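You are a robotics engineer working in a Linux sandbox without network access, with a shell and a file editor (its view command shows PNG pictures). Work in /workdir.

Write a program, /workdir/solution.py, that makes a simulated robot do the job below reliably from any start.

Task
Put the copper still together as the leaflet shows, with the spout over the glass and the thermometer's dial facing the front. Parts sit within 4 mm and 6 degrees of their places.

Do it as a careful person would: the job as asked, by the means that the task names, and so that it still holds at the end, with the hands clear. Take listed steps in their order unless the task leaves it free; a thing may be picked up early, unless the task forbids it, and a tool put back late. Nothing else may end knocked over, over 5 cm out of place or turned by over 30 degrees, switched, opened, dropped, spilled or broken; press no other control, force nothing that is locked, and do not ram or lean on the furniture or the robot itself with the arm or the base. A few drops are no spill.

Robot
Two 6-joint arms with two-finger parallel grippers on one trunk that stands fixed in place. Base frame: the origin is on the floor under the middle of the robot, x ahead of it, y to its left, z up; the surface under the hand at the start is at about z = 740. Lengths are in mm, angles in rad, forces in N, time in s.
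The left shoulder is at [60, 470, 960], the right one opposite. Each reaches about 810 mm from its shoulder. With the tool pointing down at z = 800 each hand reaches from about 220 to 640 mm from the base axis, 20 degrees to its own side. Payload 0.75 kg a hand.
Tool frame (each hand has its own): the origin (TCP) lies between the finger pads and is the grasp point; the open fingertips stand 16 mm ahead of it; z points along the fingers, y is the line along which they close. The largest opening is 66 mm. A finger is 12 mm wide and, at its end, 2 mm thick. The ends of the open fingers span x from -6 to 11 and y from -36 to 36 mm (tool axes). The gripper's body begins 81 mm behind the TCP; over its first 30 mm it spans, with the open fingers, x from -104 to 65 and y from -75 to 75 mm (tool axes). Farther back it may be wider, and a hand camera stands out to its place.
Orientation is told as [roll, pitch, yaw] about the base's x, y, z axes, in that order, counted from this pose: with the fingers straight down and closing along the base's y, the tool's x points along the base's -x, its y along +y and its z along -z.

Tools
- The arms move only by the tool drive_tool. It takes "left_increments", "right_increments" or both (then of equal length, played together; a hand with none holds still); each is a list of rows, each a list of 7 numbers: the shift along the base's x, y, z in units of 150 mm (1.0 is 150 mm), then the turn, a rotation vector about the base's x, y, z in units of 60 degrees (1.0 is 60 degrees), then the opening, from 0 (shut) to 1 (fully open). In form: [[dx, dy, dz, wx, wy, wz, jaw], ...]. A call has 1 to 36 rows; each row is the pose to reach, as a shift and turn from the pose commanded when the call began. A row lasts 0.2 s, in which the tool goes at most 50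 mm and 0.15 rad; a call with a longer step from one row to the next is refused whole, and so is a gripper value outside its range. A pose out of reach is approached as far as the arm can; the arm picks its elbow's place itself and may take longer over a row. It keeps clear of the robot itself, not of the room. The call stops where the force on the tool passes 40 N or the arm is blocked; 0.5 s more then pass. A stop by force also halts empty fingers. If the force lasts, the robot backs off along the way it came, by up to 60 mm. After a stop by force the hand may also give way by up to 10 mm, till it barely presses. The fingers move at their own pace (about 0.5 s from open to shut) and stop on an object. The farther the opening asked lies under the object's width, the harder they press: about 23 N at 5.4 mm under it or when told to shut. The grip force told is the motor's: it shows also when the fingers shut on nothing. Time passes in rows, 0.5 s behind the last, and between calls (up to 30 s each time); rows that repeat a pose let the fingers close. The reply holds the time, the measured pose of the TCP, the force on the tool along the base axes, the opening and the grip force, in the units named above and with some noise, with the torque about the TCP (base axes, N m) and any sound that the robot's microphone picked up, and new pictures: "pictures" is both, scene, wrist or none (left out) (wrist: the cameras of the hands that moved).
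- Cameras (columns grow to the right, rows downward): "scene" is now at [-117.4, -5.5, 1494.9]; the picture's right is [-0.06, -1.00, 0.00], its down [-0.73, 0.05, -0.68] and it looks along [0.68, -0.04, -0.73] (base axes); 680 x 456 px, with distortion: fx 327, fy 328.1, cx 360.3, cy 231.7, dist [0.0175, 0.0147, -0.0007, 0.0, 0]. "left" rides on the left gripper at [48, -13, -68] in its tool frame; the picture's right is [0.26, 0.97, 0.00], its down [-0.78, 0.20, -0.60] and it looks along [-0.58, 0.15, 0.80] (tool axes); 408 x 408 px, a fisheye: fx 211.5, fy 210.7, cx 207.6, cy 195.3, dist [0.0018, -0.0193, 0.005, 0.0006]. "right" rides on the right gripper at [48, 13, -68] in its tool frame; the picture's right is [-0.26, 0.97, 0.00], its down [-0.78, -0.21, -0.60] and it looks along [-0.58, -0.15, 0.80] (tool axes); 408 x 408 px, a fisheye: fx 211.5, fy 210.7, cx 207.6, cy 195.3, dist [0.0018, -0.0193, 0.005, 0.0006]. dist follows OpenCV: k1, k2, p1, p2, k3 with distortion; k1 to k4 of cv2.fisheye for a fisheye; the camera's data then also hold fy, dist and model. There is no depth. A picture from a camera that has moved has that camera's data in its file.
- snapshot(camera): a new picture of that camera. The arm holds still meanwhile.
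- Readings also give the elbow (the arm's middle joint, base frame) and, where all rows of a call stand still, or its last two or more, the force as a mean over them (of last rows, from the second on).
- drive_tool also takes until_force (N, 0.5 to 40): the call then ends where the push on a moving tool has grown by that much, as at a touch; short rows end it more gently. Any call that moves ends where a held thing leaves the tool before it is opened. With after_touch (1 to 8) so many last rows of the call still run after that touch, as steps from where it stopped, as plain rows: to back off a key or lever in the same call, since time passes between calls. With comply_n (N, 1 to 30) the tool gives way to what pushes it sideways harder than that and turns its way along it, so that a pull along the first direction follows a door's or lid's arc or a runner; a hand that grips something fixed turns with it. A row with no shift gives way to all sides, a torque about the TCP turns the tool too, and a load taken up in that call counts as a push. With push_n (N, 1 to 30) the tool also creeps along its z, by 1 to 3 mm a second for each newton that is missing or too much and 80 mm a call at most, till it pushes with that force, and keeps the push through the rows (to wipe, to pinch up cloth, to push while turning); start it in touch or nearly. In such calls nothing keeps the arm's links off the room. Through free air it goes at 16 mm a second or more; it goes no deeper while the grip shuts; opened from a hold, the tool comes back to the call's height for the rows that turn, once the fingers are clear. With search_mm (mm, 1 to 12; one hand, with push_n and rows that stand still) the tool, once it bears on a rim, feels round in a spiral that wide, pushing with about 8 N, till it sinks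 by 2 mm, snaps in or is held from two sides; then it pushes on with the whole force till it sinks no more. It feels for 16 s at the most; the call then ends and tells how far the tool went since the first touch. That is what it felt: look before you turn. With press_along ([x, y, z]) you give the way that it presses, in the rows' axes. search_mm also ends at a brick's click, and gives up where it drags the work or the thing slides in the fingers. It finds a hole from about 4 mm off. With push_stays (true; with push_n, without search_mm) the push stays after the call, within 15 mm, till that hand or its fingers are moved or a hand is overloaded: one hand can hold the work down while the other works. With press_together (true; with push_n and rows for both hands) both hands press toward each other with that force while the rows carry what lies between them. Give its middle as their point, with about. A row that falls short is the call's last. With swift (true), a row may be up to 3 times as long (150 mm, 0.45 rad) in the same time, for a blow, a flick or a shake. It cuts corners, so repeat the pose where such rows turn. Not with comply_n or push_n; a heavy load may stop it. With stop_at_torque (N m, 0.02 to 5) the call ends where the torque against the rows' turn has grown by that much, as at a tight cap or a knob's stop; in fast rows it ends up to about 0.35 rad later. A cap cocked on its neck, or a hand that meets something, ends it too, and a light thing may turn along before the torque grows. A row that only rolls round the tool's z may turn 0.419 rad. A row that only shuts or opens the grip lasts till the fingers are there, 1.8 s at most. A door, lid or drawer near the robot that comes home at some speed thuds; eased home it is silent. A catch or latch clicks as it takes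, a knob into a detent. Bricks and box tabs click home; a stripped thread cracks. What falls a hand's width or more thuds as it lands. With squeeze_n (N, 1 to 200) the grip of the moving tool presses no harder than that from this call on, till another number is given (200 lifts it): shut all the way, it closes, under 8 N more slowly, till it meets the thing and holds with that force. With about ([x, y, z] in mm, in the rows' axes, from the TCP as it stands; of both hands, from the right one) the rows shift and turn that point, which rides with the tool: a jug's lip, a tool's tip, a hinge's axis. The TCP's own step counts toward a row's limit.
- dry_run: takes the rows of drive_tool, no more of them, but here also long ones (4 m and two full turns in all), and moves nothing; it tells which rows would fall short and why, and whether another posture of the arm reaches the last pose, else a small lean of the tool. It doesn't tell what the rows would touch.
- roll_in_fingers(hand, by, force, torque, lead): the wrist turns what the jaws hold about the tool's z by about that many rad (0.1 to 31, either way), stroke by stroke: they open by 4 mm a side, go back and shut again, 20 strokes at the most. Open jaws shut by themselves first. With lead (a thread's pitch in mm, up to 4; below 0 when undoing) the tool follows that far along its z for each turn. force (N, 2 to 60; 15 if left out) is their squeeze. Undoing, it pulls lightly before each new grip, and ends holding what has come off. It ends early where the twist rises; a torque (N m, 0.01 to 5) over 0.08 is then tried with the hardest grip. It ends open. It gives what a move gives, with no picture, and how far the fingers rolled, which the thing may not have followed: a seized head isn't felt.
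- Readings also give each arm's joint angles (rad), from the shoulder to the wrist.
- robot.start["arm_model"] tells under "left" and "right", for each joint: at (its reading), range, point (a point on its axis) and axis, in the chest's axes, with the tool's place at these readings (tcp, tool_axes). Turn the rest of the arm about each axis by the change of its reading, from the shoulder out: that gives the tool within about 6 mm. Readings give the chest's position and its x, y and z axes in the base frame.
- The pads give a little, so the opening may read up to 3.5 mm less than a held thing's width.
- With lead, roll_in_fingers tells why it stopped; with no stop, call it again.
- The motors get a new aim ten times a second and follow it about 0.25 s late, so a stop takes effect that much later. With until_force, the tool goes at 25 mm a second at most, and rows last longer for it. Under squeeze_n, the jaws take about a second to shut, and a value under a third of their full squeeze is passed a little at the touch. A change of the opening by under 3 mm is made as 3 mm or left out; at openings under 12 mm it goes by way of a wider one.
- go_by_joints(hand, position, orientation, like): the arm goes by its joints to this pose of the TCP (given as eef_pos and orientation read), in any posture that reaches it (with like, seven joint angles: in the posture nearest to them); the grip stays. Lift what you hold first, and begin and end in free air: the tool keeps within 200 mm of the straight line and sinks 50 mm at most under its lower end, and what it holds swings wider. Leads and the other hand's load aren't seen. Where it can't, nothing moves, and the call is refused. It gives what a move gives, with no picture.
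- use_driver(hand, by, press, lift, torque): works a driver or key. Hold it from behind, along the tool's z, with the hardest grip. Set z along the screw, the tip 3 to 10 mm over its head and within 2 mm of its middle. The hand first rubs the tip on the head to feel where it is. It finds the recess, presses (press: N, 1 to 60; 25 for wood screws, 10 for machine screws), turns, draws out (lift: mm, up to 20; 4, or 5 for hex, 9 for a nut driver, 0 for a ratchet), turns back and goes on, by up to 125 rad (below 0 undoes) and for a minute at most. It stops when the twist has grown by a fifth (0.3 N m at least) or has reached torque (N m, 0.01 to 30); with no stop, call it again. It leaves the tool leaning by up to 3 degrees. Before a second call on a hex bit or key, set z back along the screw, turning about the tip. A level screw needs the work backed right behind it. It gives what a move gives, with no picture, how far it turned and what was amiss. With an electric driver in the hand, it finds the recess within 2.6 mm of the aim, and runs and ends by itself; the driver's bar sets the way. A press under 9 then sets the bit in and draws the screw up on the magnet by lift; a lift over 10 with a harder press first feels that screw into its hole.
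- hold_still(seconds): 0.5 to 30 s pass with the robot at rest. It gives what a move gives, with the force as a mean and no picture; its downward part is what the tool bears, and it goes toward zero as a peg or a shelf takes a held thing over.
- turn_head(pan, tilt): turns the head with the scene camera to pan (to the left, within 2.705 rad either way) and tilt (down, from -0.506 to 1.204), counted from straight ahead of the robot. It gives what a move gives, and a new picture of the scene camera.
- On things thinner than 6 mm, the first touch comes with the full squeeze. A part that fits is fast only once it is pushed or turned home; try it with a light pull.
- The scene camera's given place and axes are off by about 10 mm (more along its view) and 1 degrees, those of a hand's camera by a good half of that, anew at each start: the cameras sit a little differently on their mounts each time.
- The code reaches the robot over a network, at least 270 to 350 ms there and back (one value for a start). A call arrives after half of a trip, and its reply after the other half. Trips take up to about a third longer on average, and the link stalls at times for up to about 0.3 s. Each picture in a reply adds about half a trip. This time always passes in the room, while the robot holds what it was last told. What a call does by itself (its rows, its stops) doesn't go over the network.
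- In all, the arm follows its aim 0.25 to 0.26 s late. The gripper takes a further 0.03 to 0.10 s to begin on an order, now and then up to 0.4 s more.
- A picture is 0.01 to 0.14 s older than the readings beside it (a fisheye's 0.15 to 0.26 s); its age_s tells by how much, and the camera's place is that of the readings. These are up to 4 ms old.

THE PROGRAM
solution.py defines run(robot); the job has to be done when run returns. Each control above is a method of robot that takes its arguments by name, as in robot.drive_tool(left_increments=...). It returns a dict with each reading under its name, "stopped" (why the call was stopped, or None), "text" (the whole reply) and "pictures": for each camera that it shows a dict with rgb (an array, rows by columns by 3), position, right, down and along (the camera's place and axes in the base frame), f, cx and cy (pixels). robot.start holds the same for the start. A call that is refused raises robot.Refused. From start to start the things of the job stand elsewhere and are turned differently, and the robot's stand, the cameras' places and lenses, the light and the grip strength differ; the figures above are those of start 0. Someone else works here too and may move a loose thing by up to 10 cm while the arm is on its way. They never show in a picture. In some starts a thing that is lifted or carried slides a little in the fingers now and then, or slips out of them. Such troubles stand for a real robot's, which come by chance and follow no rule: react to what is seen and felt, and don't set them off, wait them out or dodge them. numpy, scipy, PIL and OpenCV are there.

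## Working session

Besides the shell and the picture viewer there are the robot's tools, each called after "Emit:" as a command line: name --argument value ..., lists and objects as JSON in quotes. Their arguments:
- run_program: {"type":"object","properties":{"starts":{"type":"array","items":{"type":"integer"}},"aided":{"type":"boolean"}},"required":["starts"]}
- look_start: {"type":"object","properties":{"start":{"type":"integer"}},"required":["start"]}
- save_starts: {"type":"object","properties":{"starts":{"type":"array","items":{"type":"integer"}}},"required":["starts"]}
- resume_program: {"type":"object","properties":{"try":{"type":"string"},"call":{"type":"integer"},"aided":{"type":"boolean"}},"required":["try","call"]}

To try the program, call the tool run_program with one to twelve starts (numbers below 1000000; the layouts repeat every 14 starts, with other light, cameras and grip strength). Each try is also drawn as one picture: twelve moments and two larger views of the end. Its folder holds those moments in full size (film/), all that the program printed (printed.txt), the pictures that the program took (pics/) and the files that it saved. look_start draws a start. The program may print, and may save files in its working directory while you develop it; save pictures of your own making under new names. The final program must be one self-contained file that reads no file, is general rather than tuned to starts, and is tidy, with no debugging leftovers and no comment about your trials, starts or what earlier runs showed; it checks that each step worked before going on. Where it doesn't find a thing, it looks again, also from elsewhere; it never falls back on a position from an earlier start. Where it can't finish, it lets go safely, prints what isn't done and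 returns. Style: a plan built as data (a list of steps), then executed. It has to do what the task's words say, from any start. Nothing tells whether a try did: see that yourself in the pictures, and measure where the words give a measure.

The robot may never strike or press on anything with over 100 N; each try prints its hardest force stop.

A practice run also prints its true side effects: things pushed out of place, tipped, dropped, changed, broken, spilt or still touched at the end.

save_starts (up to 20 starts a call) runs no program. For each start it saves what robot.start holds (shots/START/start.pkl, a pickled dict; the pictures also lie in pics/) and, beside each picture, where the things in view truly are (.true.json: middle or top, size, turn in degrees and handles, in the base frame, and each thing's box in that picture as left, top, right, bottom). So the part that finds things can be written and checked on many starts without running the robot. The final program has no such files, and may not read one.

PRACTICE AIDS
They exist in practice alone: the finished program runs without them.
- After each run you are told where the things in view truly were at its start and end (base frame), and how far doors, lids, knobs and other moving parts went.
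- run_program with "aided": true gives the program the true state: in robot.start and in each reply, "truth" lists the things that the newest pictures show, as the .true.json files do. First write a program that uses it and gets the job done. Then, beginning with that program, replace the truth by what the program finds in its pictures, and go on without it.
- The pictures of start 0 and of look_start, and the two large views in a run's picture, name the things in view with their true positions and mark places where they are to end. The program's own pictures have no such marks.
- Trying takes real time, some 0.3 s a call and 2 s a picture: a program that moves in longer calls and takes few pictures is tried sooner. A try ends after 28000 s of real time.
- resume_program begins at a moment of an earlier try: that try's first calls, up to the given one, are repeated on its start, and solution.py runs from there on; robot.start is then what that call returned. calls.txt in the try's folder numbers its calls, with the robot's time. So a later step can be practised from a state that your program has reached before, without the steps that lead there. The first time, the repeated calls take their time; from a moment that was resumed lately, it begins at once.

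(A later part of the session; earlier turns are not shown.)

```bash
cd /workdir/dev; cat a_geo.py b_mesh.py c_pic.py
```

```text
import functools
import itertools

import cv2
import numpy as np
from scipy.interpolate import CubicSpline
from scipy.spatial import ConvexHull, cKDTree
from scipy.spatial.transform import Rotation

DEG = np.pi / 180
UP = np.array([0.0, 0.0, 1.0])
TABLE_Z = 740.0
HANDS = ("left", "right")


# ---------------------------------------------------------------- rigid motions


def unit(v):
    v = np.asarray(v, float)
    return v / (np.linalg.norm(v, axis=-1, keepdims=True) + 1e-12)


def rot_x(a):
    c, s = np.cos(a), np.sin(a)
    return np.array([[1, 0, 0], [0, c, -s], [0, s, c]])


def rot_y(a):
    c, s = np.cos(a), np.sin(a)
    return np.array([[c, 0, s], [0, 1, 0], [-s, 0, c]])


def rot_z(a):
    c, s = np.cos(a), np.sin(a)
    return np.array([[c, -s, 0], [s, c, 0], [0, 0, 1]])


def rot_exp(w):
    return cv2.Rodrigues(np.array(w, float))[0]


def rot_log(rot):
    return Rotation.from_matrix(rot).as_rotvec()


def pose(pos=(0, 0, 0), rot=np.eye(3)):
    t = np.eye(4)
    t[:3, :3], t[:3, 3] = rot, pos
    return t


def inverse(t):
    return pose(-t[:3, 3] @ t[:3, :3], t[:3, :3].T)


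def carry(t, points):
    return np.asarray(points, float) @ t[:3, :3].T + t[:3, 3]


def twist(d):
    return pose(d[:3], rot_exp(d[3:]))


def untwist(t):
    return np.r_[t[:3, 3], rot_log(t[:3, :3])]


def shifted(t, by):
    return pose(by) @ t


def heading(t):
    return np.arctan2(t[1, 0], t[0, 0])


def wrap(a, period=2 * np.pi):
    return (a + period / 2) % period - period / 2


def gap(a, b):
    """Distance and angle between two poses."""
    cos = (np.sum(a[:3, :3] * b[:3, :3]) - 1) / 2
    return np.linalg.norm(a[:3, 3] - b[:3, 3]), np.arccos(np.clip(cos, -1, 1))


def blend(a, b, share):
    turn = rot_exp(share * rot_log(b[:3, :3] @ a[:3, :3].T))
    return pose(a[:3, 3] + share * (b[:3, 3] - a[:3, 3]), turn @ a[:3, :3])



def transfer(t):
    """Matrix that takes a small motion told in the frame `t` to the frame that holds it."""
    m = np.zeros((6, 6))
    m[:3, :3] = m[3:, 3:] = t[:3, :3]
    m[:3, 3:] = np.cross(t[:3, 3], t[:3, :3].T).T
    return m


def variance(shift, turn):
    """Covariance of a small motion from its spreads (mm, degrees), one or three of each."""
    return np.diag(np.r_[np.ones(3) * shift, np.ones(3) * turn * DEG] ** 2)


def thin_out(points, step):
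    """Indices of the first point in each cube of that size."""
    cells = np.floor(points / step).astype(np.int64) @ [1, 1 << 20, 1 << 40]
    return np.sort(np.unique(cells, return_index=True)[1])

# ---------------------------------------------------------------- surface models

# How each material's tone (brightness and two hue measures) differs from the table's, and its spread.
LOOKS = {
    "table": ((0.0, 0.0, 0.0), (0.16, 0.025, 0.03)),
    "shadow": ((-0.4, 0.02, 0.02), (0.25, 0.035, 0.04)),
    "copper": ((-0.25, 0.45, 0.39), (0.33, 0.11, 0.12)),
    "hollow": ((-1.2, 0.78, 0.23), (0.45, 0.25, 0.2)),
    "brass": ((-0.25, 0.23, 0.66), (0.42, 0.12, 0.16)),
    "iron": ((-1.0, -0.04, -0.1), (0.28, 0.06, 0.07)),
    "pit": ((-1.45, 0.15, 0.1), (0.3, 0.3, 0.25)),
    "walnut": ((-0.48, 0.22, 0.13), (0.15, 0.06, 0.09)),
    "pine": ((-0.03, 0.11, 0.23), (0.16, 0.035, 0.045)),
    "steel": ((-0.1, -0.03, -0.06), (0.28, 0.05, 0.06)),
    "dial": ((0.25, -0.06, -0.08), (0.2, 0.03, 0.035)),
    "glass": ((-0.25, -0.17, -0.01), (0.14, 0.05, 0.05)),
    "cobalt": ((-0.5, -0.35, -0.25), (0.25, 0.15, 0.18)),
    "robot": ((-1.05, -0.04, -0.08), (0.3, 0.05, 0.06)),
}
MATERIAL = {name: k for k, name in enumerate(LOOKS)}


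class Piece:
    """A solid: fine grid for its smooth outline, crease samples, coarse triangles for rays."""

    def __init__(self):
        self.points, self.normals = np.zeros((0, 3)), np.zeros((0, 3))
        self.links = np.zeros((0, 2), int)
        self.creases = np.zeros((0, 3, 3))  # point, tangent, outward direction
        self.faces, self.paint = np.zeros((0, 3, 3)), np.zeros(0, int)

    def add_grid(self, points, normals):
        index = len(self.points) + np.arange(points[..., 0].size).reshape(points.shape[:2])
        around = np.c_[index.ravel(), np.roll(index, 1, 1).ravel()]
        self.links = np.r_[self.links, around, np.c_[index[:-1].ravel(), index[1:].ravel()]]
        self.points = np.r_[self.points, points.reshape(-1, 3)]
        self.normals = np.r_[self.normals, normals.reshape(-1, 3)]

    def add_faces(self, faces, material):
        self.faces = np.r_[self.faces, faces]
        self.paint = np.r_[self.paint, np.full(len(faces), MATERIAL[material])]

    def add_skin(self, grid, material):
        on = np.roll(grid, -1, 1)
        for corners in ((grid[:-1], on[:-1], on[1:]), (grid[:-1], on[1:], grid[1:])):
            self.add_faces(np.stack(corners, 2).reshape(-1, 3, 3), material)

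    def add_crease(self, points, tangents, outward):
        self.creases = np.r_[self.creases, np.stack(np.broadcast_arrays(points, tangents, outward), 1)]

    def at(self, t):
        self.points, self.faces = carry(t, self.points), carry(t, self.faces)
        self.normals, self.creases = self.normals @ t[:3, :3].T, self.creases @ t[:3, :3].T
        self.creases[:, 0] += t[:3, 3]
        return self


def resample(points, step):
    """Points and unit tangents along the smooth curve through the given points."""
    points = np.array(points, float)
    along = np.r_[0, np.cumsum(np.linalg.norm(np.diff(points, axis=0), axis=1))]
    curve = CubicSpline(along, points)
    at = np.linspace(0, along[-1], int(along[-1] / step + 0.37) + 2)
    return curve(at), unit(curve(at, 1))


def revolve(profile, count):
    a = np.arange(count) * 2 * np.pi / count
    r, z = profile[:, :1], profile[:, 1:]
    return np.stack(np.broadcast_arrays(r * np.cos(a), r * np.sin(a), z), -1)


def lathe(*runs):
    """Solid turned about z. Each run is a material and (r, z) points, going on from the last run."""
    piece, last, last_normal = Piece(), [], None
    reach = max(r for run in runs for r, _ in run[1:])
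    sides = 12 if reach < 5.2 else 20 if reach < 15.2 else 32
    for material, *points in runs:
        points = last + points
        line, tangent = resample(points, 2.0)
        normal = np.c_[tangent[:, 1], -tangent[:, 0]]
        if np.ptp(line[:, 1]) > 0:
            piece.add_grid(revolve(line, 3 * sides), revolve(normal, 3 * sides))
        if last:
            count = int(3 * line[0, 0] + 12.37)
            outward = revolve(unit(normal[:1] + last_normal), count)[0]
            spokes = revolve(np.array([[1.0, 0.0]]), count)[0]
            piece.add_crease(revolve(line[:1], count)[0], np.cross(UP, spokes), outward)
        coarse = resample(points, 6.0)[0] if len(points) > 2 else np.array(points, float)
        piece.add_skin(revolve(coarse, sides), material)
        last, last_normal = points[-1:], normal[-1]
    return piece


def tube(material, radius, path, side=(0, 1, 0)):
    """Round bar along a flat curve whose plane is square to `side`."""
    piece = Piece()
    for step, count in ((1.5, 24), (5.0, 10)):
        line, tangent = resample(path, step)
        a = (np.arange(count) * 2 * np.pi / count)[:, None]
        normal = np.cos(a) * unit(side) + np.sin(a) * np.cross(tangent, unit(side))[:, None]
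        if count > 10:
            piece.add_grid(line[:, None] + radius * normal, normal)
        else:
            piece.add_skin(line[:, None] + radius * normal, material)
    return piece


def rod(material, radius, low, high):
    return lathe((material, (0, low), (radius, low)), (material, (radius, high)), (material, (0, high)))


def socket(radius, mouth, low, top):
    return lathe(("brass", (0, low), (radius, low)), ("brass", (radius, top)), ("brass", (mouth, top)),
                 ("pit", (mouth, top - 12)), ("pit", (0, top - 12)))


def rounded(corners, radius):
    """Points along a line through the corners, bent round each of them."""
    corners, share = np.array(corners, float), np.linspace(0, 1, 5)[:, None]
    path = [corners[0]]
    for a, b, c in zip(corners, corners[1:], corners[2:]):
        bend = b + radius * ((1 - share) ** 2 * unit(a - b) + share ** 2 * unit(c - b))
        path += [*np.linspace(path[-1], bend[0], 5)[1:-1], *bend]
    return path + [*np.linspace(path[-1], corners[-1], 5)[1:]]


def hoop(material, radius, thickness, centre):
    path = revolve(np.array([[radius, 0.0]]), 16)[0] + centre
    return tube(material, thickness / 2, np.r_[path, path[:1]], UP)


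def block(material, corners):
    """Convex solid with the given corners."""
    piece, hull = Piece(), ConvexHull(corners)
    faces, normals = hull.points[hull.simplices], hull.equations[:, :3]
    flipped = np.sum(np.cross(faces[:, 1] - faces[:, 0], faces[:, 2] - faces[:, 0]) * normals, 1) < 0
    piece.add_faces(np.where(flipped[:, None, None], faces[:, ::-1], faces), material)
    edges = {tuple(sorted(np.delete(hull.simplices[f], k))): normals[f] + normals[g]
             for f, others in enumerate(hull.neighbors) for k, g in enumerate(others)
             if normals[f] @ normals[g] < 0.95}
    for ends in sorted(edges):
        a, b = hull.points[list(ends)]
        share = np.linspace(0, 1, int(np.linalg.norm(b - a) / 1.5 + 3.37))[1:-1, None]
        piece.add_crease(a + share * (b - a), unit(b - a), unit(edges[ends]))
    return piece


def box(material, *spans):
    return block(material, list(itertools.product(*spans)))


class Shape:
    """Pieces that move together; finds their outline and what rays hit."""

    def __init__(self, *pieces):
        starts = np.cumsum([0] + [len(p.points) for p in pieces])
        self.links = np.concatenate([p.links + s for p, s in zip(pieces, starts)])
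        self.points, self.normals, self.creases, self.faces, self.paint = (
            np.concatenate([getattr(p, key) for p in pieces])
            for key in ("points", "normals", "creases", "faces", "paint"))
        corners = self.faces.reshape(-1, 3)
        self.centre = (corners.min(0) + corners.max(0)) / 2
        self.radius = np.linalg.norm(corners - self.centre, axis=1).max()

    def cloud(self, step):
        """Points spread over the surface, about `step` apart, and their materials."""
        counts = np.ceil(1.5 * np.linalg.norm(self.faces - np.roll(self.faces, 1, 1), axis=2).max(1) / step)
        points, paint = [], []
        for n in np.unique(counts).astype(int):
            weights = np.array([(i, j, n - i - j) for i in range(n + 1) for j in range(n + 1 - i)]) / n
            points.append((weights @ self.faces[counts == n]).reshape(-1, 3))
            paint.append(np.repeat(self.paint[counts == n], len(weights)))
        points, paint = np.concatenate(points), np.concatenate(paint)
        keep = thin_out(points, step)
        return points[keep], paint[keep]

    def outline(self, eye):
        """Points that may show as edges from `eye`, their directions across the edge, and outward."""
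        facing = np.sum((eye - self.points) * self.normals, 1)
        a, b = self.links[(facing[self.links] > 0).sum(1) == 1].T
        share = (facing[a] / (facing[a] - facing[b]))[:, None]
        points = self.points[a] + share * (self.points[b] - self.points[a])
        normals = unit(self.normals[a] + share * (self.normals[b] - self.normals[a]))
        crease, tangent, outward = self.creases.transpose(1, 0, 2)
        across = unit(np.cross(tangent, crease - eye))
        across *= np.sign(np.sum(across * outward, 1, keepdims=True) + 1e-9)
        self.trace = (a, b, share)  # DEV
        return np.r_[points, crease], np.r_[normals, across], np.r_[normals, outward]

    def cast(self, eye, rays):
        """Distance to the first hit of each unit ray from `eye`, and the material there."""
        depth, paint = np.full(len(rays), np.inf), np.zeros(len(rays), int)
        to_centre = self.centre - eye
        slack = to_centre @ to_centre - self.radius ** 2
        near = np.flatnonzero(rays @ to_centre > (np.sqrt(slack) if slack > 0 else -np.inf))
        if not len(near):
            return depth, paint
        a, b, c = (self.faces - eye).transpose(1, 0, 2)
        walls = np.stack([np.cross(b, a), np.cross(c, b), np.cross(a, c)])
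        volume = np.sum(walls[0] * c, 1)
        front = np.flatnonzero(volume > 1e-6)
        sides = walls[:, front].transpose(0, 2, 1).astype(np.float32)
        for rows in np.array_split(near, len(near) // 256 + 1):
            batch = rays[rows].astype(np.float32)
            ray, face = np.nonzero((batch @ sides[0] >= 0) & (batch @ sides[1] >= 0) & (batch @ sides[2] >= 0))
            ray, face = rows[ray], front[face]
            reach = volume[face] / (np.sum(walls[:, face].sum(0) * rays[ray], 1) + 1e-12)
            order = np.argsort(-reach)
            depth[ray[order]], paint[ray[order]] = reach[order], self.paint[face[order]]
        return depth, paint


# ---------------------------------------------------------------- pictures

TONE_SCALE = np.array([0.45, 0.09, 0.16])
TONES, TONE_SPREADS = np.array(list(LOOKS.values())).transpose(1, 0, 2) / TONE_SCALE


def tone(rgb):
    """Brightness and two hue measures, scaled by how much they tend to vary on one thing."""
    r, g, b = np.moveaxis(np.log(np.maximum(rgb, 0) + 14.0), -1, 0)
    return np.stack([(r + g) / 2, r - g, g - b], -1) / TONE_SCALE.astype(np.float32)


class Picture:
    def __init__(self, data):
        self.rgb = np.asarray(data["rgb"], np.float32)
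        self.focal = np.array([data["f"], data.get("fy", data["f"])])
        self.middle = np.array([data["cx"], data["cy"]])
        self.dist, self.fisheye = np.array(data["dist"], float), data["model"] == "fisheye"
        axes = np.c_[data["right"], data["down"], data["along"]]
        self.told = pose(data["position"], Rotation.from_matrix(axes).as_matrix())

    def project(self, points):
        """Pixels of points given in the camera's frame."""
        xy, z, k = points[..., :2], points[..., 2:], self.dist
        if self.fisheye:
            r = np.linalg.norm(xy, axis=-1, keepdims=True) + 1e-9
            a = np.arctan2(r, z)
            return self.middle + self.focal * xy / r * a * np.polyval([*k[::-1], 1], np.minimum(a * a, 2))
        xy = xy / np.maximum(z, 1.0)
        r2 = np.sum(xy * xy, -1, keepdims=True)
        skew = 2 * xy * (xy @ k[[3, 2]])[..., None] + r2 * k[[3, 2]]
        return self.middle + self.focal * (xy * np.polyval([k[4], k[1], k[0], 1], r2) + skew)

    def inside(self, pixels, margin=3):
        size = np.array(self.rgb.shape[1::-1])
        ok = np.all((pixels > margin) & (pixels < size - 1 - margin), -1)
        if self.fisheye:
            ok &= np.linalg.norm((pixels - self.middle) / self.focal, axis=-1) < 1.03 - margin / self.focal[0]
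        return ok

    def sample(self, pixels, image=None):
        flat = pixels.reshape(-1, 2).astype(np.float32)
        grid = np.resize(flat, (len(flat) // 1024 + 1, 1024, 2))
        image = self.rgb if image is None else image
        found = cv2.remap(image, grid, None, cv2.INTER_LINEAR, borderMode=cv2.BORDER_REPLICATE)
        return found.reshape(grid[..., 0].size, -1)[:len(flat)].reshape(*pixels.shape[:-1], -1)


def cast_all(bodies, eye, rays):
    """First hits among the posed shapes; the background counts as table."""
    depth, paint = np.full(len(rays), np.inf), np.zeros(len(rays), int)
    for shape, place in bodies:
        reach, hit = shape.cast(carry(inverse(place), eye), rays @ place[:3, :3])
        nearer = reach < depth
        depth[nearer], paint[nearer] = reach[nearer], hit[nearer]
    return depth, paint


class Edges:
    """The edges that one posed shape should show in a picture."""

    def __init__(self, picture, camera, shape, place, bodies, most=260):
        eye, view = camera[:3, 3], inverse(camera)
        points, across, outward = shape.outline(carry(inverse(place), eye))
        points, across, outward = carry(place, points), across @ place[:3, :3].T, outward @ place[:3, :3].T
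        pixels = picture.project(carry(view, points))
        keep = np.flatnonzero(picture.inside(pixels, 5) & (points[:, 2] > TABLE_Z - 30))
        cells = np.c_[pixels[keep] / 2, across[keep] * 1.2, np.linalg.norm(points[keep] - eye, axis=1) / 6]
        keep = keep[np.sort(np.unique(np.round(cells), axis=0, return_index=True)[1])]
        keep = keep[np.linspace(0, len(keep) - 1, min(len(keep), 3 * most)).astype(int)]
        probes = points[keep] + 0.8 * np.stack([outward[keep], -across[keep], across[keep]]) - eye
        depth, paint = (a.reshape(3, -1) for a in cast_all(bodies, eye, unit(probes.reshape(-1, 3))))
        contrast = TONES[paint[1]] - TONES[paint[2]]
        reach = np.linalg.norm(probes[0], axis=1)
        shown = (depth[0] > reach - 1.5) & (depth[2] > reach - 12) & (np.linalg.norm(contrast, axis=1) > 0.2)
        shown = np.flatnonzero(shown)
        shown = shown[np.linspace(0, len(shown) - 1, min(len(shown), most)).astype(int)]
        keep, self.contrast, self.paint = keep[shown], contrast[shown], paint[1:, shown]
        self.keep, self.trace = keep, shape.trace  # DEV
        self.points, self.pixels = points[keep], pixels[keep]
        along = picture.project(carry(view, self.points + np.cross(across[keep], unit(self.points - eye)) * 0.1))
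        step = (picture.project(carry(view, self.points + across[keep] * 0.1)) - self.pixels) / 0.1
        normal = unit((along - self.pixels) @ [[0, 1], [-1, 0]])
        scale = np.sum(normal * step, 1, keepdims=True)
        self.normal = normal * np.sign(scale)
        self.pull = across[keep] * np.abs(scale)  # pixels across the edge for each mm that it shifts

    def __len__(self):
        return len(self.points)

    def search(self, picture, reach):
        """Finds colour steps of the expected kind across each edge: offsets (px) and strengths (0 to 1)."""
        steps = np.arange(-reach - 2, reach + 2.1, 0.5)
        line = self.pixels[:, None] + steps[:, None] * self.normal[:, None]
        aside = (self.normal @ [[0, 1], [-1, 0]])[:, None]
        colour = sum(picture.sample(line + k * aside) for k in (-1, 0, 1)) / 3
        rise = colour[:, 3:-3] * 0
        for k in (1, 2):
            rise += colour[:, 3 + k:colour.shape[1] - 3 + k] - colour[:, 3 - k:-3 - k]
        slope = np.sqrt(rise.mean(-1) ** 2 + 6 * rise.var(-1))
        tones = tone(colour)
        change = tones[:, :-8] - tones[:, 8:]
        size = np.linalg.norm(self.contrast, axis=1, keepdims=True)
        match = np.einsum("nkc,nc->nk", change, self.contrast / size)
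        unsigned = np.linalg.norm(change, axis=-1)
        match = np.where(size > 1, np.maximum(match, 0) ** 1.5 / np.sqrt(unsigned + 1e-6), 0.7 * unsigned)
        strength = np.minimum(match / np.clip(0.45 * size, 0.6, 2.0), 1) ** 2
        before, here, after = slope[:, :-2], slope[:, 1:-1], slope[:, 2:]
        strength *= (here > before) & (here >= after) & picture.inside(line[:, 4:-4])
        strength *= np.minimum(here / 25, 1)
        offset = steps[4:-4] + 0.25 * (after - before) / np.maximum(2 * here - before - after, 1e-6)
        best = np.argsort(-strength, axis=1)[:, :reach // 2 + 2]
        self.offsets = np.take_along_axis(np.clip(offset, -99, 99), best, 1)
        self.strengths = np.take_along_axis(strength, best, 1)

    def support(self, shift, width, some=slice(None)):
        """How well each edge is borne out if it lies `shift` px from where it was expected."""
        return np.max(self.strengths[some] * np.exp(-0.5 * ((self.offsets[some] - shift[..., None]) / width) ** 2), -1)

    def pair(self, shift, width):
        """The offset that each edge most likely has, and the trust in it."""
        odds = self.strengths * np.exp(-0.5 * ((self.offsets - shift[:, None]) / width) ** 2)
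        total = odds.sum(1)
        return np.sum(odds * self.offsets, 1) / (total + 1e-12), total / (total + 0.2)
```

```bash
cd /workdir/dev; cat d_parts.py e_arm.py
```

```text
# ---------------------------------------------------------------- the kit

LEG_ANGLES = np.array([90, 210, 330]) * DEG
PIN_X = 70.0


def around(angle, radius=1.0, z=0.0):
    return np.array([radius * np.cos(angle), radius * np.sin(angle), z])


def pinches(centre, axis, width, closings, beyond=7.0):
    """Grips on a bar or wall: the fingers close along each of `closings` and lean by every angle to `axis`."""
    grips = []
    for y, lean in itertools.product(unit(closings), np.arange(0, 360, 10) * DEG):
        z = rot_exp(lean * y) @ -unit(axis)
        place = pose(np.array(centre) + (beyond - FINGERTIP) * z, np.c_[np.cross(y, z), y, z])
        grips.append((place, centre, width))
    return grips


def bar_pinches(centre, axis, width, beyond=7.0):
    first = unit(np.cross(axis, (1, 0, 0) if abs(axis[0]) < 0.5 else (0, 1, 0)))
    return pinches(centre, axis, width, [rot_exp(a * unit(axis)) @ first for a in np.arange(0, 360, 15) * DEG], beyond)


class Part:
    """A thing's shape, its symmetry about its own z, its grips, and the sides that it can rest on."""

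    def __init__(self, pieces, symmetry=1, grips=(), downs=()):
        self.shape, self.symmetry = Shape(*pieces), symmetry
        self.cloud, self.paint = self.shape.cloud(np.clip(self.shape.radius / 22, 1.5, 3.5))
        self.coarse = self.cloud[thin_out(self.cloud, 6.0)]
        self.grips, self.holds, self.widths = (np.array([g[k] for g in grips]) for k in range(3))
        self.rests = [self.resting(down) for down in ((0, 0, -1), *downs)]

    def variants(self, place):
        """The poses that look the same as `place`."""
        return np.array([place @ pose(rot=rot_z(k * 2 * np.pi / self.symmetry)) for k in range(self.symmetry)])

    def likest(self, place, other):
        """The pose that looks the same as `place` and is turned most like `other`."""
        turn = place[:3, :3].T @ other[:3, :3]
        spin = np.arctan2(turn[1, 0] - turn[0, 1], turn[0, 0] + turn[1, 1])
        return place @ pose(rot=rot_z(spin if self.symmetry == ROUND else spin - wrap(spin, 2 * np.pi / self.symmetry)))

    def resting(self, down):
        rot = Rotation.align_vectors([-UP], [down])[0].as_matrix()
        return pose((0, 0, TABLE_Z - np.min(self.shape.faces @ rot[2])), rot)


def make_base():
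    holes = [lathe(("pit", (0, 16.3), (4.9, 16.4)), ("pit", (0, 16.5))).at(pose(around(a, 53.2) - (85, 0, 0)))
             for a in LEG_ANGLES]
    pedestal = lathe(("iron", (0, 16.4), (24, 16.4)), ("iron", (24, 17)), ("iron", (7.3, 29.7)),
                     ("iron", (7.3, 68.7)), ("iron", (44.9, 68.7)), ("iron", (44.9, 79)),
                     ("iron", (41.5, 79)), ("iron", (41.5, 73)), ("iron", (0, 73)))
    return Part([box("walnut", (-165, 165), (-72, 72), (0, 16.4)), *holes, pedestal.at(pose((55, 0, 0))),
                 hoop("brass", 27.2, 4.2, (-85, 0, 18)), hoop("brass", 19.7, 4.2, (131.3, 0, 18))])


def make_burner():
    body = lathe(("brass", (0, 0), (23.8, 0)), ("brass", (23.8, 16.4)), ("brass", (7.2, 24.8)),
                 ("brass", (7.2, 28.6)), ("brass", (2.8, 28.6)), ("steel", (2.8, 36)), ("steel", (0, 36)))
    return Part([body], ROUND, bar_pinches((0, 0, 13), UP, 47.6, 5.5))


def make_trivet():
    band = lathe(("iron", (46.3, 42.4), (49.9, 42.4)), ("iron", (49.9, 58)), ("iron", (46.3, 58)),
                 ("iron", (46.3, 42.4)), ("iron", (46.4, 42.4)))
    legs = [rod("iron", 3.4, 0, 55).at(pose(around(a, 53.3))) for a in LEG_ANGLES]
    angles = (LEG_ANGLES[:, None] + np.arange(20, 101, 10) * DEG).ravel()
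    grips = [g for a in angles for g in pinches(around(a, 48.1, 50), UP, 3.6, [around(a), -around(a)], 8)]
    return Part([band, *legs], 3, grips)


def make_pot():
    body = lathe(("copper", (0, 0), (36.8, 0)),
                 ("copper", (52.7, 6.7), (61, 32), (57.2, 50), (42.4, 64), (26.1, 70.2)),
                 ("copper", (26.1, 88)), ("copper", (23.3, 88)), ("hollow", (23.3, 60)), ("hollow", (0, 60)))
    loop = rounded([(50, -18.4, 44.8), (79, -18.4, 58.4), (79, 18.4, 58.4), (50, 18.4, 44.8)], 15.5)
    handles = [tube("brass", 2.8, loop, (-13.6, 0, 29)).at(pose(rot=rot_z(a))) for a in (0, np.pi)]
    return Part([body, *handles], 2, bar_pinches((0, 0, 81), UP, 52.2))


def make_head():
    body = lathe(("copper", (0, 0), (20.8, 0)), ("copper", (20.8, 18.4)),
                 ("copper", (38.5, 20), (44, 30), (35.8, 42), (19, 52), (11.2, 60.1)))
    return Part([body, socket(10.4, 8, 60.1, 78)], ROUND, bar_pinches((0, 0, 70), UP, 20.8))


def make_glass():
    body = lathe(("glass", (0, 0), (15, 0)), ("glass", (19.4, 46)), ("glass", (17.9, 46)),
                 ("glass", (13.5, 5)), ("glass", (0, 5)))
    return Part([body, hoop("cobalt", 18.8, 2.5, (0, 0, 47.1))], ROUND, bar_pinches((0, 0, 35), UP, 36.5))


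def make_bucket():
    body = lathe(("copper", (0, 0), (39.1, 0)), ("copper", (39.3, 82.3)), ("copper", (37.3, 82.3)),
                 ("hollow", (37.3, 50)), ("hollow", (0, 50)))
    spout = tube("copper", 3.3, rounded([(36, 0, 15), (71, 0, 15.5), (78, 0, 3.1)], 5))
    return Part([body, hoop("copper", 38.8, 3.5, (0, 0, 82.3)), socket(10.6, 7, 82.2, 104), spout],
                1, bar_pinches((0, 0, 95), UP, 21.2))


def make_pipe():
    bends = np.array([(-PIN_X, 0, 54), (-PIN_X, 0, 71.6), (-43.1, 0, 76.5), (53, 0, 50.4),
                      (PIN_X, 0, 37.4), (PIN_X, 0, 17.4)])
    ends = [lathe(("brass", (0, z), (5, z)), ("brass", (5, z + 12)), ("brass", (8.8, z + 12)),
                  ("brass", (8.8, z + 17.7)), ("brass", (0, z + 17.7))).at(pose((x, 0, 0)))
            for x, z in ((PIN_X, 0), (-PIN_X, 36))]
    slope = bends[3] - bends[2]
    grips = [g for share in (0.3, 0.45) for g in bar_pinches(bends[2] + share * slope, unit(slope), 11.8, 9)]
    return Part([tube("copper", 5.9, rounded(bends, 6)), *ends, socket(6.6, 2.8, 72, 95).at(pose((-40, 0, 0)))],
                1, grips + bar_pinches((-40, 0, 89), UP, 13.2, 4), [(0, 1, 0), (0, -1, 0)])


def make_thermometer():
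    case = lathe(("steel", (0, -5.8), (17, -5.8)), ("steel", (17, 5.8)), ("steel", (15.2, 5.8)), ("dial", (0, 5.8)))
    grips = pinches((0, 0, 0), UP, 11.6, [(0, 1, 0), (0, -1, 0)])
    grips += pinches((0, 0, 0), (0, 1, 0), 34, [(1, 0, 0), (-1, 0, 0)], 2.5)
    return Part([case.at(pose(rot=rot_x(90 * DEG))), rod("steel", 2.5, -34, -16)], 1, grips,
                [(0, 1, 0), (0, -1, 0), (0.89, 0, -0.46), (-0.89, 0, -0.46)])


def make_holder():
    return Part([box("pine", (-117.5, 117.5), (-32, 32), (0, 23.6)), box("pine", (-113.8, -82), (-16, 16), (23.6, 60))])


@functools.lru_cache(32)
def jaws(width):
    """The two fingers in the gripper's frame."""
    blade = [(-5.3, 0, 16), (5.3, 0, 16), (-8.5, 2, 16), (4.4, 2, 16),
             (-31, 6.9, -58), (26.4, 6.9, -58), (-19, 31.3, -58), (20.2, 31.3, -58)]
    root = [(x, y, z) for x, z in ((15, -44), (28, -55), (28, -62), (22, -80), (-12, -80), (-12, -50)) for y in (0, 26)]
    pieces = []
    for side, (corners, sharp_from) in itertools.product((1, -1), ((blade, -38), (root, 0))):
        piece = block("robot", (np.array(corners) + (0, width / 2, 0)) * (1, side, 1))
        piece.creases = piece.creases[piece.creases[:, 0, 2] > sharp_from]
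        pieces.append(piece)
    return Shape(*pieces)


ROUND = 24
FINGERTIP, MAX_OPENING = 16.0, 66.0
FINGERS_AT = np.array([2.5, 0.0, 0.0])  # the gripper's frame, midway along the fingertips' width, from the TCP
PALM = Shape(box("robot", (-106, 63), (-75, 75), (-125, -81)), box("robot", (-60, 45), (-45, 45), (-230, -125)),
             box("robot", (40, 68), (-30, 30), (-81, -72)))
KIT = {"base": make_base(), "pot": make_pot(), "bucket": make_bucket(), "head": make_head(),
       "holder": make_holder(), "trivet": make_trivet(), "burner": make_burner(), "glass": make_glass(),
       "pipe": make_pipe(), "thermometer": make_thermometer()}


# ---------------------------------------------------------------- arms

SHOULDER = {"left": np.array([60.0, 470.0, 960.0]), "right": np.array([60.0, -470.0, 960.0])}
JOINTS = (((0, 0, 0), 2), ((0, 0, 0), 1), ((60, 0, 300), 1), ((0, 0, 300), 2), ((0, 0, 0), 1), ((0, 0, 0), 2))
UPPER_ARM, CRANK, FOREARM, WRIST_TO_TCP = np.hypot(60, 300), np.arctan2(60, 300), 300.0, 199.7
JOINT_LOW = np.array([-2.2, -0.9, 0.42, -1.9, 0.25, -2.97])
JOINT_HIGH = np.array([2.2, 1.16, 2.7, 1.9, 2.12, 2.97])
JOINT_PLAY = np.array([2.8, 21, 5, 1.8, 3, 2.5]) * 1e-3  # how far friction keeps a joint behind its aim
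JOINT_NOISE = np.array([1.2, 2.5, 5, 2.2, 3.7, 3]) * 1e-3  # scatter of where it comes to rest
JOINT_STEP = np.array([0.6, 2, 1, 1, 1, 1]) * 1e-3  # smaller moves are left out
FINGERS_DOWN = np.diag([-1.0, 1.0, -1.0])


def link(k, angle):
    offset, axis = JOINTS[k]
    return pose(offset, (rot_y if axis == 1 else rot_z)(angle))


def tool_at(hand, joints):
    t = pose(SHOULDER[hand])
    for k, angle in enumerate(joints):
        t = t @ link(k, angle)
    return t @ pose((0, 0, WRIST_TO_TCP))


def joints_for(hand, tools):
    """Joint angles for one or many tool poses; the elbow is straight where a pose is out of reach."""
    x, y, z = np.moveaxis(tools[..., :3, 3] - WRIST_TO_TCP * tools[..., :3, 2] - SHOULDER[hand], -1, 0)
    cos = np.clip((x * x + y * y + z * z - UPPER_ARM ** 2 - FOREARM ** 2) / (2 * UPPER_ARM * FOREARM), -1, 1)
    bend, waist = np.arccos(cos), np.arctan2(y, x)
    lean = np.arctan2(np.hypot(x, y), z) - np.arctan2(FOREARM * np.sin(bend), UPPER_ARM + FOREARM * cos)
    c, s, cp, sp = np.cos(waist), np.sin(waist), np.cos(lean + bend), np.sin(lean + bend)
    forearm = np.stack([c * cp, s * cp, -sp, -s, c, 0 * c, c * sp, s * sp, cp], -1).reshape(*c.shape, 3, 3)
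    m = forearm @ tools[..., :3, :3]
    return np.stack([waist, lean - CRANK, bend + CRANK, np.arctan2(m[..., 1, 2], m[..., 0, 2]),
                     np.arccos(np.clip(m[..., 2, 2], -1, 1)), np.arctan2(m[..., 2, 1], -m[..., 2, 0])], -1)


def strain(joints):
    """Grows as joints come near their ends, and is infinite beyond them."""
    room = np.minimum(joints - JOINT_LOW, JOINT_HIGH - joints)
    cost = np.sum(np.maximum(1 - room / (0.3, 0.12, 0.4, 0.6, 0.35, 0.3), 0) ** 2, -1)
    return np.where(room.min(-1) > 0, cost, np.inf)


class Arm:
    """Drives one arm along joint paths, making up for the lag that friction gives each joint."""

    def __init__(self, robot, hand):
        self.robot, self.hand, self.opening = robot, hand, MAX_OPENING
        self.read(robot.start)
        self.play, self.sides = JOINT_PLAY.copy(), np.zeros(6)
        self.doubt = np.zeros((6, 2, 2))  # covariance of each joint's offset and play
        self.doubt[:, 1, 1] = (0.15 * JOINT_PLAY) ** 2
        self.forget_aim()

    def read(self, reply):
        roll, pitch, yaw = reply[f"{self.hand}_orientation"]
        self.tool = pose(reply[f"{self.hand}_eef_pos"], rot_z(yaw) @ rot_y(pitch) @ rot_x(roll) @ FINGERS_DOWN)
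        self.joints, self.width = joints_for(self.hand, self.tool), reply[f"{self.hand}_width"]
        self.reply = reply  # DEV

    def forget_aim(self):
        self.aim = self.tool
        self.doubt[:, 0, 0] += 0.03 ** 2

    def follow(self, path, speed=30.0, free=True, **options):
        """Goes through the joint angles of `path` at `speed` mm a row; tells whether nothing stopped it."""
        start, aims, moved = self.joints, [joints_for(self.hand, self.aim)], np.zeros(6, bool)
        last, paces = start, []
        for joints in path:
            going = np.abs(joints - last) > JOINT_STEP
            self.sides, moved = np.where(going, np.sign(joints - last), self.sides), moved | going
            aims.append(np.where(going, last + self.sides * self.play, aims[-1]))
            aims.append(np.where(going, joints + self.sides * self.play, aims[-1]))
            paces += [40.0, speed]
            last = np.where(going, joints, last)
        rows = [row for a, b, pace in zip(aims, aims[1:], paces) for row in self.rows_between(a, b, pace)]
        done = self.drive(rows or [self.aim], **options)
        self.doubt[:, 0, 0] += min(0.02 * np.abs(self.joints - start).max() + 0.0007, 0.01) ** 2
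        if done and free:
            self.learn(moved)
        return done

    def rows_between(self, a, b, pace):
        marks = [tool_at(self.hand, joints) for joints in np.linspace(a, b, 7)]
        far, turn = 6 * np.max([gap(*pair) for pair in zip(marks, marks[1:])], 0)
        count = np.ceil(max(far / pace, max(turn, np.abs(b - a).max()) / min(pace / 200, 0.13)) - 0.03)
        return [tool_at(self.hand, joints) for joints in np.linspace(a, b, int(count) + 1)[1:]]

    def drive(self, rows, **options):
        while rows:
            turns = [gap(self.aim, row)[1] for row in rows[:36]]
            count = next((k for k, turn in enumerate(turns) if turn > 2.8), len(turns))
            steps = [[*map(float, (row[:3, 3] - self.aim[:3, 3]) / 150),
                      *map(float, rot_log(row[:3, :3] @ self.aim[:3, :3].T) / (60 * DEG)),
                      float(self.opening / MAX_OPENING)] for row in rows[:count]]
            reply = self.robot.drive_tool(**{f"{self.hand}_increments": steps}, **options)
            self.read(reply)
            self.aim, rows = rows[count - 1], rows[count:]
            if reply["stopped"] or "out of reach" in reply["text"]:
                note("STOP", self.hand, reply["stopped"], [t for t in reply["text"].split("\n") if "reach" in t])  # DEV
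                self.forget_aim()
                return False
        return True

    def learn(self, moved):
        """Corrects the tracked aim and each joint's play from where the joints came to rest."""
        aim = joints_for(self.hand, self.aim)
        for k in np.flatnonzero(moved):
            row = np.array([1.0, self.sides[k]])
            self.doubt[k, 1, 1] += (0.02 * JOINT_PLAY[k]) ** 2
            gain = self.doubt[k] @ row / (row @ self.doubt[k] @ row + JOINT_NOISE[k] ** 2)
            offset, play = gain * (aim[k] - self.joints[k] - self.sides[k] * self.play[k])
            self.doubt[k] -= np.outer(gain, row @ self.doubt[k])
            self.play[k] = np.clip(self.play[k] + play, 0.3 * JOINT_PLAY[k], 1.8 * JOINT_PLAY[k])
            aim[k] -= offset
        self.aim = tool_at(self.hand, aim)

    def set_jaws(self, opening, **options):
        self.opening = np.clip(opening, 0, MAX_OPENING)
        self.drive([self.aim] * 2, **options)
```

```bash
cd /workdir/dev; cat f_track.py g_find.py h_world.py
```

```text
# ---------------------------------------------------------------- keeping track of where things are

SWAY = variance(0.6, 0.22)  # the share of an arm's error that changes with its posture
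FIT_ERROR = variance(0.25, 0.35)
TRIAL_STARTS = np.random.default_rng(0).normal(size=(900, 6)) * np.linspace(0, 1.6, 900)[:, None] ** 0.5


class Frames:
    """Kalman filter over a tree of frames. Each stands at parent @ given @ own, of which `own` is estimated."""

    def __init__(self):
        self.parent, self.given, self.own, self.slot = {}, {}, {}, {}
        self.cov = np.zeros((0, 0))

    def put(self, name, parent, place, cov):
        """Starts the estimate of a frame afresh; `place` counts from its parent."""
        if name not in self.slot:
            self.slot[name] = slice(len(self.cov), len(self.cov) + 6)
            self.cov = np.pad(self.cov, (0, 6))
        slot = self.slot[name]
        self.cov[slot], self.cov[:, slot] = 0, 0
        self.cov[slot, slot] = cov
        self.parent[name], self.given[name], self.own[name] = parent, np.eye(4), place

    def loosen(self, name, cov):
        self.cov[self.slot[name], self.slot[name]] += cov

    def fade(self, name, keep, cov):
        """Lets a passing error die away to the share `keep`, while a new one of size `cov` takes over."""
        self.own[name] = twist(keep * untwist(self.own[name]))
        self.cov[self.slot[name]] *= keep
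        self.cov[:, self.slot[name]] *= keep
        self.loosen(name, (1 - keep ** 2) * cov)

    def place(self, name):
        return np.eye(4) if name is None else self.place(self.parent[name]) @ self.given[name] @ self.own[name]

    def between(self, name, other):
        return inverse(self.place(other)) @ self.place(name)

    def leverage(self, name, other):
        """How the errors of all frames move `name` against `other`, told in the frame `name`."""
        rows = np.zeros((6, len(self.cov)))
        for frame, sign in ((name, 1), (other, -1)):
            while frame:
                rows[:, self.slot[frame]] += sign * transfer(self.place(frame))
                frame = self.parent[frame]
        return transfer(inverse(self.place(name))) @ rows

    def spread(self, name, other):
        rows = self.leverage(name, other)
        return rows @ self.cov @ rows.T

    def update(self, name, other, seen, weight, pull):
        """Takes in that `name` is near `seen` against `other`; a motion m from there costs m'Wm / 2 - pull'm."""
        soften = np.linalg.inv(np.eye(6) + weight @ FIT_ERROR)
        weight, pull, rows = soften @ weight, soften @ pull, self.leverage(name, other)
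        cross, before, step = self.cov @ rows.T, dict(self.own), np.zeros(len(self.cov))
        gain = cross @ np.linalg.inv(np.eye(6) + weight @ rows @ cross)
        for _ in range(3):
            step = gain @ (pull - weight @ (untwist(inverse(seen) @ self.between(name, other)) - rows @ step))
            self.own = {frame: own @ twist(step[self.slot[frame]]) for frame, own in before.items()}
        self.cov -= gain @ weight @ cross.T
        self.cov = (self.cov + self.cov.T) / 2


class Fit:
    """The pose at which a shape's edges best agree with a picture, given where it is expected."""

    def __init__(self, picture, camera, shape, others, expected, cov, start=None):
        self.place, self.support, self.count, self.surprise = expected if start is None else start, 0.0, 0, 0.0
        cov = cov + FIT_ERROR
        prior = np.linalg.inv(cov)
        roam = cov if start is None else np.linalg.inv(prior + np.linalg.inv(variance(5, 5)))
        for _ in range(4):
            edges = Edges(picture, camera, shape, self.place, [*others, (shape, self.place)])
            if len(edges) < 14:
                self.support, self.count = 0.0, 0
                return
            lever = np.c_[edges.pull, np.cross(edges.points - self.place[:3, 3], edges.pull)]
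            rows = (lever.reshape(-1, 3) @ self.place[:3, :3]).reshape(-1, 6)
            reach = int(np.clip(3 * np.percentile(np.sum(rows @ roam * rows, 1), 85) ** 0.5, 3, 26))
            edges.search(picture, reach)
            mean = untwist(inverse(self.place) @ expected)
            width = max(reach / 7, 1.5)
            starts = self.best_starts(edges, rows, roam, width) if reach > 4 else [np.zeros(6)]
            _, step, shift, weight, pull = max((self.settle(edges, rows, mean, prior, s, width) for s in starts),
                                               key=lambda result: result[0])
            self.place, self.weight, self.pull = self.place @ twist(step), weight, pull - weight @ step
            self.support, self.count = np.mean(edges.support(shift, 1.0)), len(edges)
            self.surprise = np.sqrt((step - mean) @ prior @ (step - mean))
            self.edges = edges  # DEV
            if np.percentile(np.abs(shift), 90) < 1.5:
                return
            roam = np.linalg.inv(prior + weight / 30)

    @staticmethod
    def best_starts(edges, rows, roam, width):
        trials = TRIAL_STARTS @ np.linalg.cholesky(roam).T
        some = slice(None, None, len(edges) // 70 + 1)
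        scores = edges.support(trials @ rows[some].T, 1.3 * width, some).mean(1)
        return [trials[0], *trials[np.argsort(-scores)[:4]]]

    @staticmethod
    def settle(edges, rows, mean, prior, start, width):
        """Pairs edges and solves in turn. Two more unknowns let the outline swell by size and by glare."""
        rows = np.c_[rows, 0.2 * np.linalg.norm(edges.pull, axis=1), 0.15 * np.clip(edges.contrast[:, 0], -1, 1)]
        step, firm = np.r_[start, 0, 0], np.eye(8)
        firm[:6, :6] = prior
        for width in np.geomspace(1.3 * width, 0.9, 7):
            offset, trust = edges.pair(rows @ step, width)
            weighted = rows * (trust / (2 + 4 * width ** 2))[:, None]
            weight, pull = weighted.T @ rows, weighted.T @ offset
            step = np.linalg.solve(weight + firm, pull + np.r_[prior @ mean, 0, 0])
        shift, stray = rows @ step, step[:6] - mean
        score = edges.support(shift, 1.2).sum() / 3 - stray @ prior @ stray / 2
        spare = weight[:6, 6:] @ np.linalg.inv(weight[6:, 6:] + np.eye(2))
        return score, step[:6], shift, weight[:6, :6] - spare @ weight[6:, :6], pull[:6] - spare @ pull[6:]


# ---------------------------------------------------------------- searching the table

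TABLE_AREA = np.array([[200.0, -720.0], [900.0, 720.0]])


def likelihood(tones, material):
    distance = np.sum(((tones - TONES[material]) / TONE_SPREADS[material]) ** 2, -1)
    return (1 + distance / 8) ** -5.5 / np.prod(TONE_SPREADS[material])


def table_tone(picture, camera, bodies):
    """The most common tone where the table should show bare."""
    x, y = np.mgrid[250:760:17, -560:561:20].reshape(2, -1)
    points = np.c_[x, y, np.full(len(x), TABLE_Z)]
    pixels = picture.project(carry(inverse(camera), points))
    bare = picture.inside(pixels, 8) & np.isinf(cast_all(bodies, camera[:3, 3], unit(points - camera[:3, 3]))[0])
    tones = tone(picture.sample(pixels[bare]) if bare.sum() > 20 else picture.rgb[::12, ::12].reshape(-1, 3))
    tones = tones[tones[:, 0] > np.percentile(tones[:, 0], 90) - 1.5]
    return np.median(tones, 0)


class Chart:
    """A picture laid flat on a level plane, with the odds for each material against bare table."""

    def __init__(self, picture, camera, bodies, area, height, cell):
        self.eye, self.corner, self.height, self.cell = camera[:3, 3], area[0], height, cell
        x, y = np.meshgrid(*(np.arange(low, high, cell) for low, high in area.T), indexing="ij")
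        pixels = picture.project(carry(inverse(camera), np.stack([x, y, np.full(x.shape, height)], -1)))
        self.tones = tone(picture.sample(pixels, cv2.GaussianBlur(picture.rgb, (0, 0), 0.6)))
        self.tones -= table_tone(picture, camera, bodies)
        covered = np.zeros(x.shape, np.uint8)
        for shape, place in bodies:
            faces = carry(place, shape.faces)
            for face in self.cells(faces[np.all(faces[..., 2] < self.eye[2] - 5, 1)]):
                cv2.fillConvexPoly(covered, face[:, ::-1].astype(np.int32), 1)
        self.open = picture.inside(pixels) & (covered == 0)
        self.bare = 0.85 * likelihood(self.tones, MATERIAL["table"]) + 0.15 * likelihood(self.tones, MATERIAL["shadow"])

    def cells(self, points):
        scale = (self.eye[2] - self.height) / np.maximum(self.eye[2] - points[..., 2:], 5)
        flat = self.eye[:2] + (points[..., :2] - self.eye[:2]) * scale
        return np.round((flat - self.corner) / self.cell).astype(int)

    def odds(self, material):
        floor = 0.012
        return np.clip(np.log((likelihood(self.tones, material) + floor) / (self.bare + floor)), -3, 3) * self.open

    def stamp(self, part, place):
        """The cells that a part covers and the material that shows in each."""
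        points = carry(place, part.cloud)
        order = np.argsort(-points[:, 2])
        cells = self.cells(points[order])
        first = np.unique(cells @ [1 << 16, 1], return_index=True)[1]
        return cells[first], part.paint[order[first]]

    def spots(self, odds, radius, count):
        """Places where the odds gather."""
        heat = cv2.GaussianBlur(np.clip(odds, -0.1, 3), (0, 0), 0.45 * radius / self.cell)
        found = []
        while len(found) < count and heat.max() > 0:
            i, j = np.unravel_index(np.argmax(heat), heat.shape)
            found.append(self.corner + self.cell * np.array([i, j]))
            cv2.circle(heat, (int(j), int(i)), int(1.2 * radius / self.cell), 0, -1)
        return found


def search_table(picture, camera, bodies, part, rests, area, count=3):
    """Poses at which the part's colours fit the picture, the best first, each with its score."""
    radius = part.shape.radius
    chart = Chart(picture, camera, bodies, area + [[-radius], [radius]],
                  carry(rests[0], part.shape.centre)[2], np.clip(radius / 16, 2.0, 5.0))
    odds = np.zeros((len(LOOKS), *chart.open.shape), np.float32)
    for material in np.unique(part.paint):
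        odds[material] = chart.odds(material)
    steps = np.stack(np.mgrid[-4:5, -4:5], -1).reshape(-1, 2)

    def slide(place, stride):
        cells, paint = chart.stamp(part, place)
        share = len(cells) // 350 + 1
        at = np.clip(cells[::share] + stride * steps[:, None], 0, np.array(chart.open.shape) - 1)
        scores = odds[paint[::share], at[..., 0], at[..., 1]].mean(1) * len(cells) * chart.cell ** 2
        return scores.max(), shifted(place, (*steps[np.argmax(scores)] * stride * chart.cell, 0))

    found = []
    for spot in chart.spots(odds[np.unique(part.paint)].max(0), radius, count):
        for rest in rests:
            upright = rest[2, 2] > 0.99
            turns = 1 if upright and part.symmetry == ROUND else 30 // (part.symmetry if upright else 1)
            trials = []
            for turn in np.arange(turns) * 12 * DEG:
                place = pose(rot=rot_z(turn)) @ rest
                place = shifted(place, (*(spot - carry(place, part.shape.centre)[:2]), 0))
                trials.append(slide(slide(place, int(radius / chart.cell / 9) + 1)[1], 1))
            scores = np.array([score for score, _ in trials])
            peaks = np.flatnonzero((scores >= np.roll(scores, 1)) & (scores >= np.roll(scores, -1)))
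            found += [trials[k] for k in peaks[np.argsort(-scores[peaks])[:2]]]
    return sorted(found, key=lambda trial: -trial[0])


# ---------------------------------------------------------------- what the robot knows

GOOD_SUPPORT = 0.33


def on_table(part, place, shift, turn):
    """Covariance of a part's pose when it may lie anywhere near, but flat on the table."""
    spin = 0 if part.symmetry == ROUND and place[2, 2] > 0.99 else turn
    to_own = transfer(pose(rot=place[:3, :3].T))
    return to_own @ variance((shift, shift, 0.3), (0.2, 0.2, spin)) @ to_own.T


class World:
    """The arms, the cameras and the parts, with their poses kept up to date from pictures."""

    def __init__(self, robot):
        self.robot, self.frames = robot, Frames()
        self.arms = {hand: Arm(robot, hand) for hand in HANDS}
        self.mounts, self.synced = {}, {}
        self.frames.put("scene camera", None, np.eye(4), variance((8, 8, 12), 1.0))
        for hand, arm in self.arms.items():
            chain = [(f"{hand} stand", variance(6, 0.6))]
            chain += [(f"{hand} joint {k}", variance(0, 2.2 * np.eye(3)[axis])) for k, (_, axis) in enumerate(JOINTS)]
            chain += [(f"{hand} flange", variance(3, 1.5)), (hand, SWAY), (f"{hand} camera", variance((4, 4, 5), 0.6))]
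            for (name, cov), parent in zip(chain, [None] + [name for name, _ in chain]):
                self.frames.put(name, parent, np.eye(4), cov)
            self.mounts[hand] = inverse(arm.tool) @ Picture(robot.start["pictures"][hand]).told
            self.frames.given[f"{hand} stand"] = pose(SHOULDER[hand])
            self.frames.given[f"{hand} flange"] = pose(FINGERS_AT + (0, 0, WRIST_TO_TCP))
            self.frames.given[f"{hand} camera"] = pose(-FINGERS_AT) @ self.mounts[hand]
            self.synced[hand] = arm.joints
            self.sync(hand)

    def place(self, name):
        return self.frames.place(name)

    def parts(self):
        return [name for name in KIT if name in self.frames.slot]

    def held(self, hand):
        return next((name for name in self.parts() if self.frames.parent[name] == hand), None)

    def sync(self, hand):
        joints = self.arms[hand].joints
        self.frames.fade(hand, np.exp(-np.abs(joints - self.synced[hand]).max() / 0.4), SWAY)
        self.synced[hand] = joints
        for k, angle in enumerate(joints):
            self.frames.given[f"{hand} joint {k}"] = link(k, angle)

    def calibration(self, hand):
        """What lies before and behind the nominal arm, and the offsets of its joints."""
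        own = self.frames.own
        before = self.place(f"{hand} stand") @ pose(-SHOULDER[hand])
        behind = pose(FINGERS_AT) @ own[f"{hand} flange"] @ own[hand]
        return before, behind, np.array([rot_log(own[f"{hand} joint {k}"][:3, :3]).sum() for k in range(6)])

    def joints_for(self, hand, grippers):
        before, behind, offsets = self.calibration(hand)
        return joints_for(hand, inverse(before) @ grippers @ inverse(behind)) - offsets

    def grippers_at(self, hand, path):
        before, behind, offsets = self.calibration(hand)
        return [before @ tool_at(hand, joints + offsets) @ behind for joints in path]

    def shape(self, name):
        return jaws(round(4 * self.arms[name].width) / 4) if name in HANDS else KIT[name].shape

    def bodies(self, eye, but=None):
        """The posed shapes that may show in a camera."""
        bodies = [(self.shape(name), self.place(name)) for name in (*self.parts(), *HANDS) if name != but]
        return bodies + [(PALM, self.place(hand)) for hand in HANDS if eye != f"{hand} camera"]

    def snapshot(self, camera):
        reply = self.robot.snapshot(camera=camera)
        picture = Picture(reply["pictures"][camera])
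        picture.eye = f"{camera} camera"
        if camera in HANDS:
            self.arms[camera].joints = joints_for(camera, picture.told @ inverse(self.mounts[camera]))
            self.sync(camera)
        else:
            self.frames.given[picture.eye] = picture.told
        dev_shot(self, picture, reply)  # DEV
        return picture

    def fit(self, picture, name, looseness=0.0, start=None):
        cov = self.frames.spread(name, picture.eye) + looseness
        others = self.bodies(picture.eye, name)
        return Fit(picture, self.place(picture.eye), self.shape(name), others, self.place(name), cov, start)

    def accept(self, picture, name, fit):
        dev_fit(self, picture, name, fit)  # DEV
        self.frames.update(name, picture.eye, inverse(self.place(picture.eye)) @ fit.place, fit.weight, fit.pull)

    def find(self, picture, name, area, rests=None):
        """Searches an area of the table for a part and tracks it from there on; tells whether it showed."""
        part, camera, others = KIT[name], self.place(picture.eye), self.bodies(picture.eye, name)
        found, trials = search_table(picture, camera, others, part, rests or part.rests, area), []
        for score, place in [trial for trial in found[:8] if trial[0] > max(0.3 * found[0][0], 0)]:
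            self.frames.put("guess", None, place, on_table(part, place, 30, 15))
            fit = Fit(picture, camera, part.shape, others, place, self.frames.spread("guess", picture.eye), place)
            trials.append((fit.support + 0.5 * score / found[0][0], place, fit))
            dev_trial(name, score, place, fit)  # DEV
        _, place, fit = max(trials, key=lambda trial: trial[0], default=(0, None, None))
        if fit is None or fit.support < GOOD_SUPPORT:
            return False
        if name in self.parts():
            again = self.fit(picture, name, start=part.likest(fit.place, self.place(name)))
            if again.surprise < 4.5 and again.support > fit.support - 0.06:
                self.accept(picture, name, again)
                return True
        self.frames.put(name, None, place, on_table(part, place, 30, 15))
        self.accept(picture, name, fit)
        return True
```

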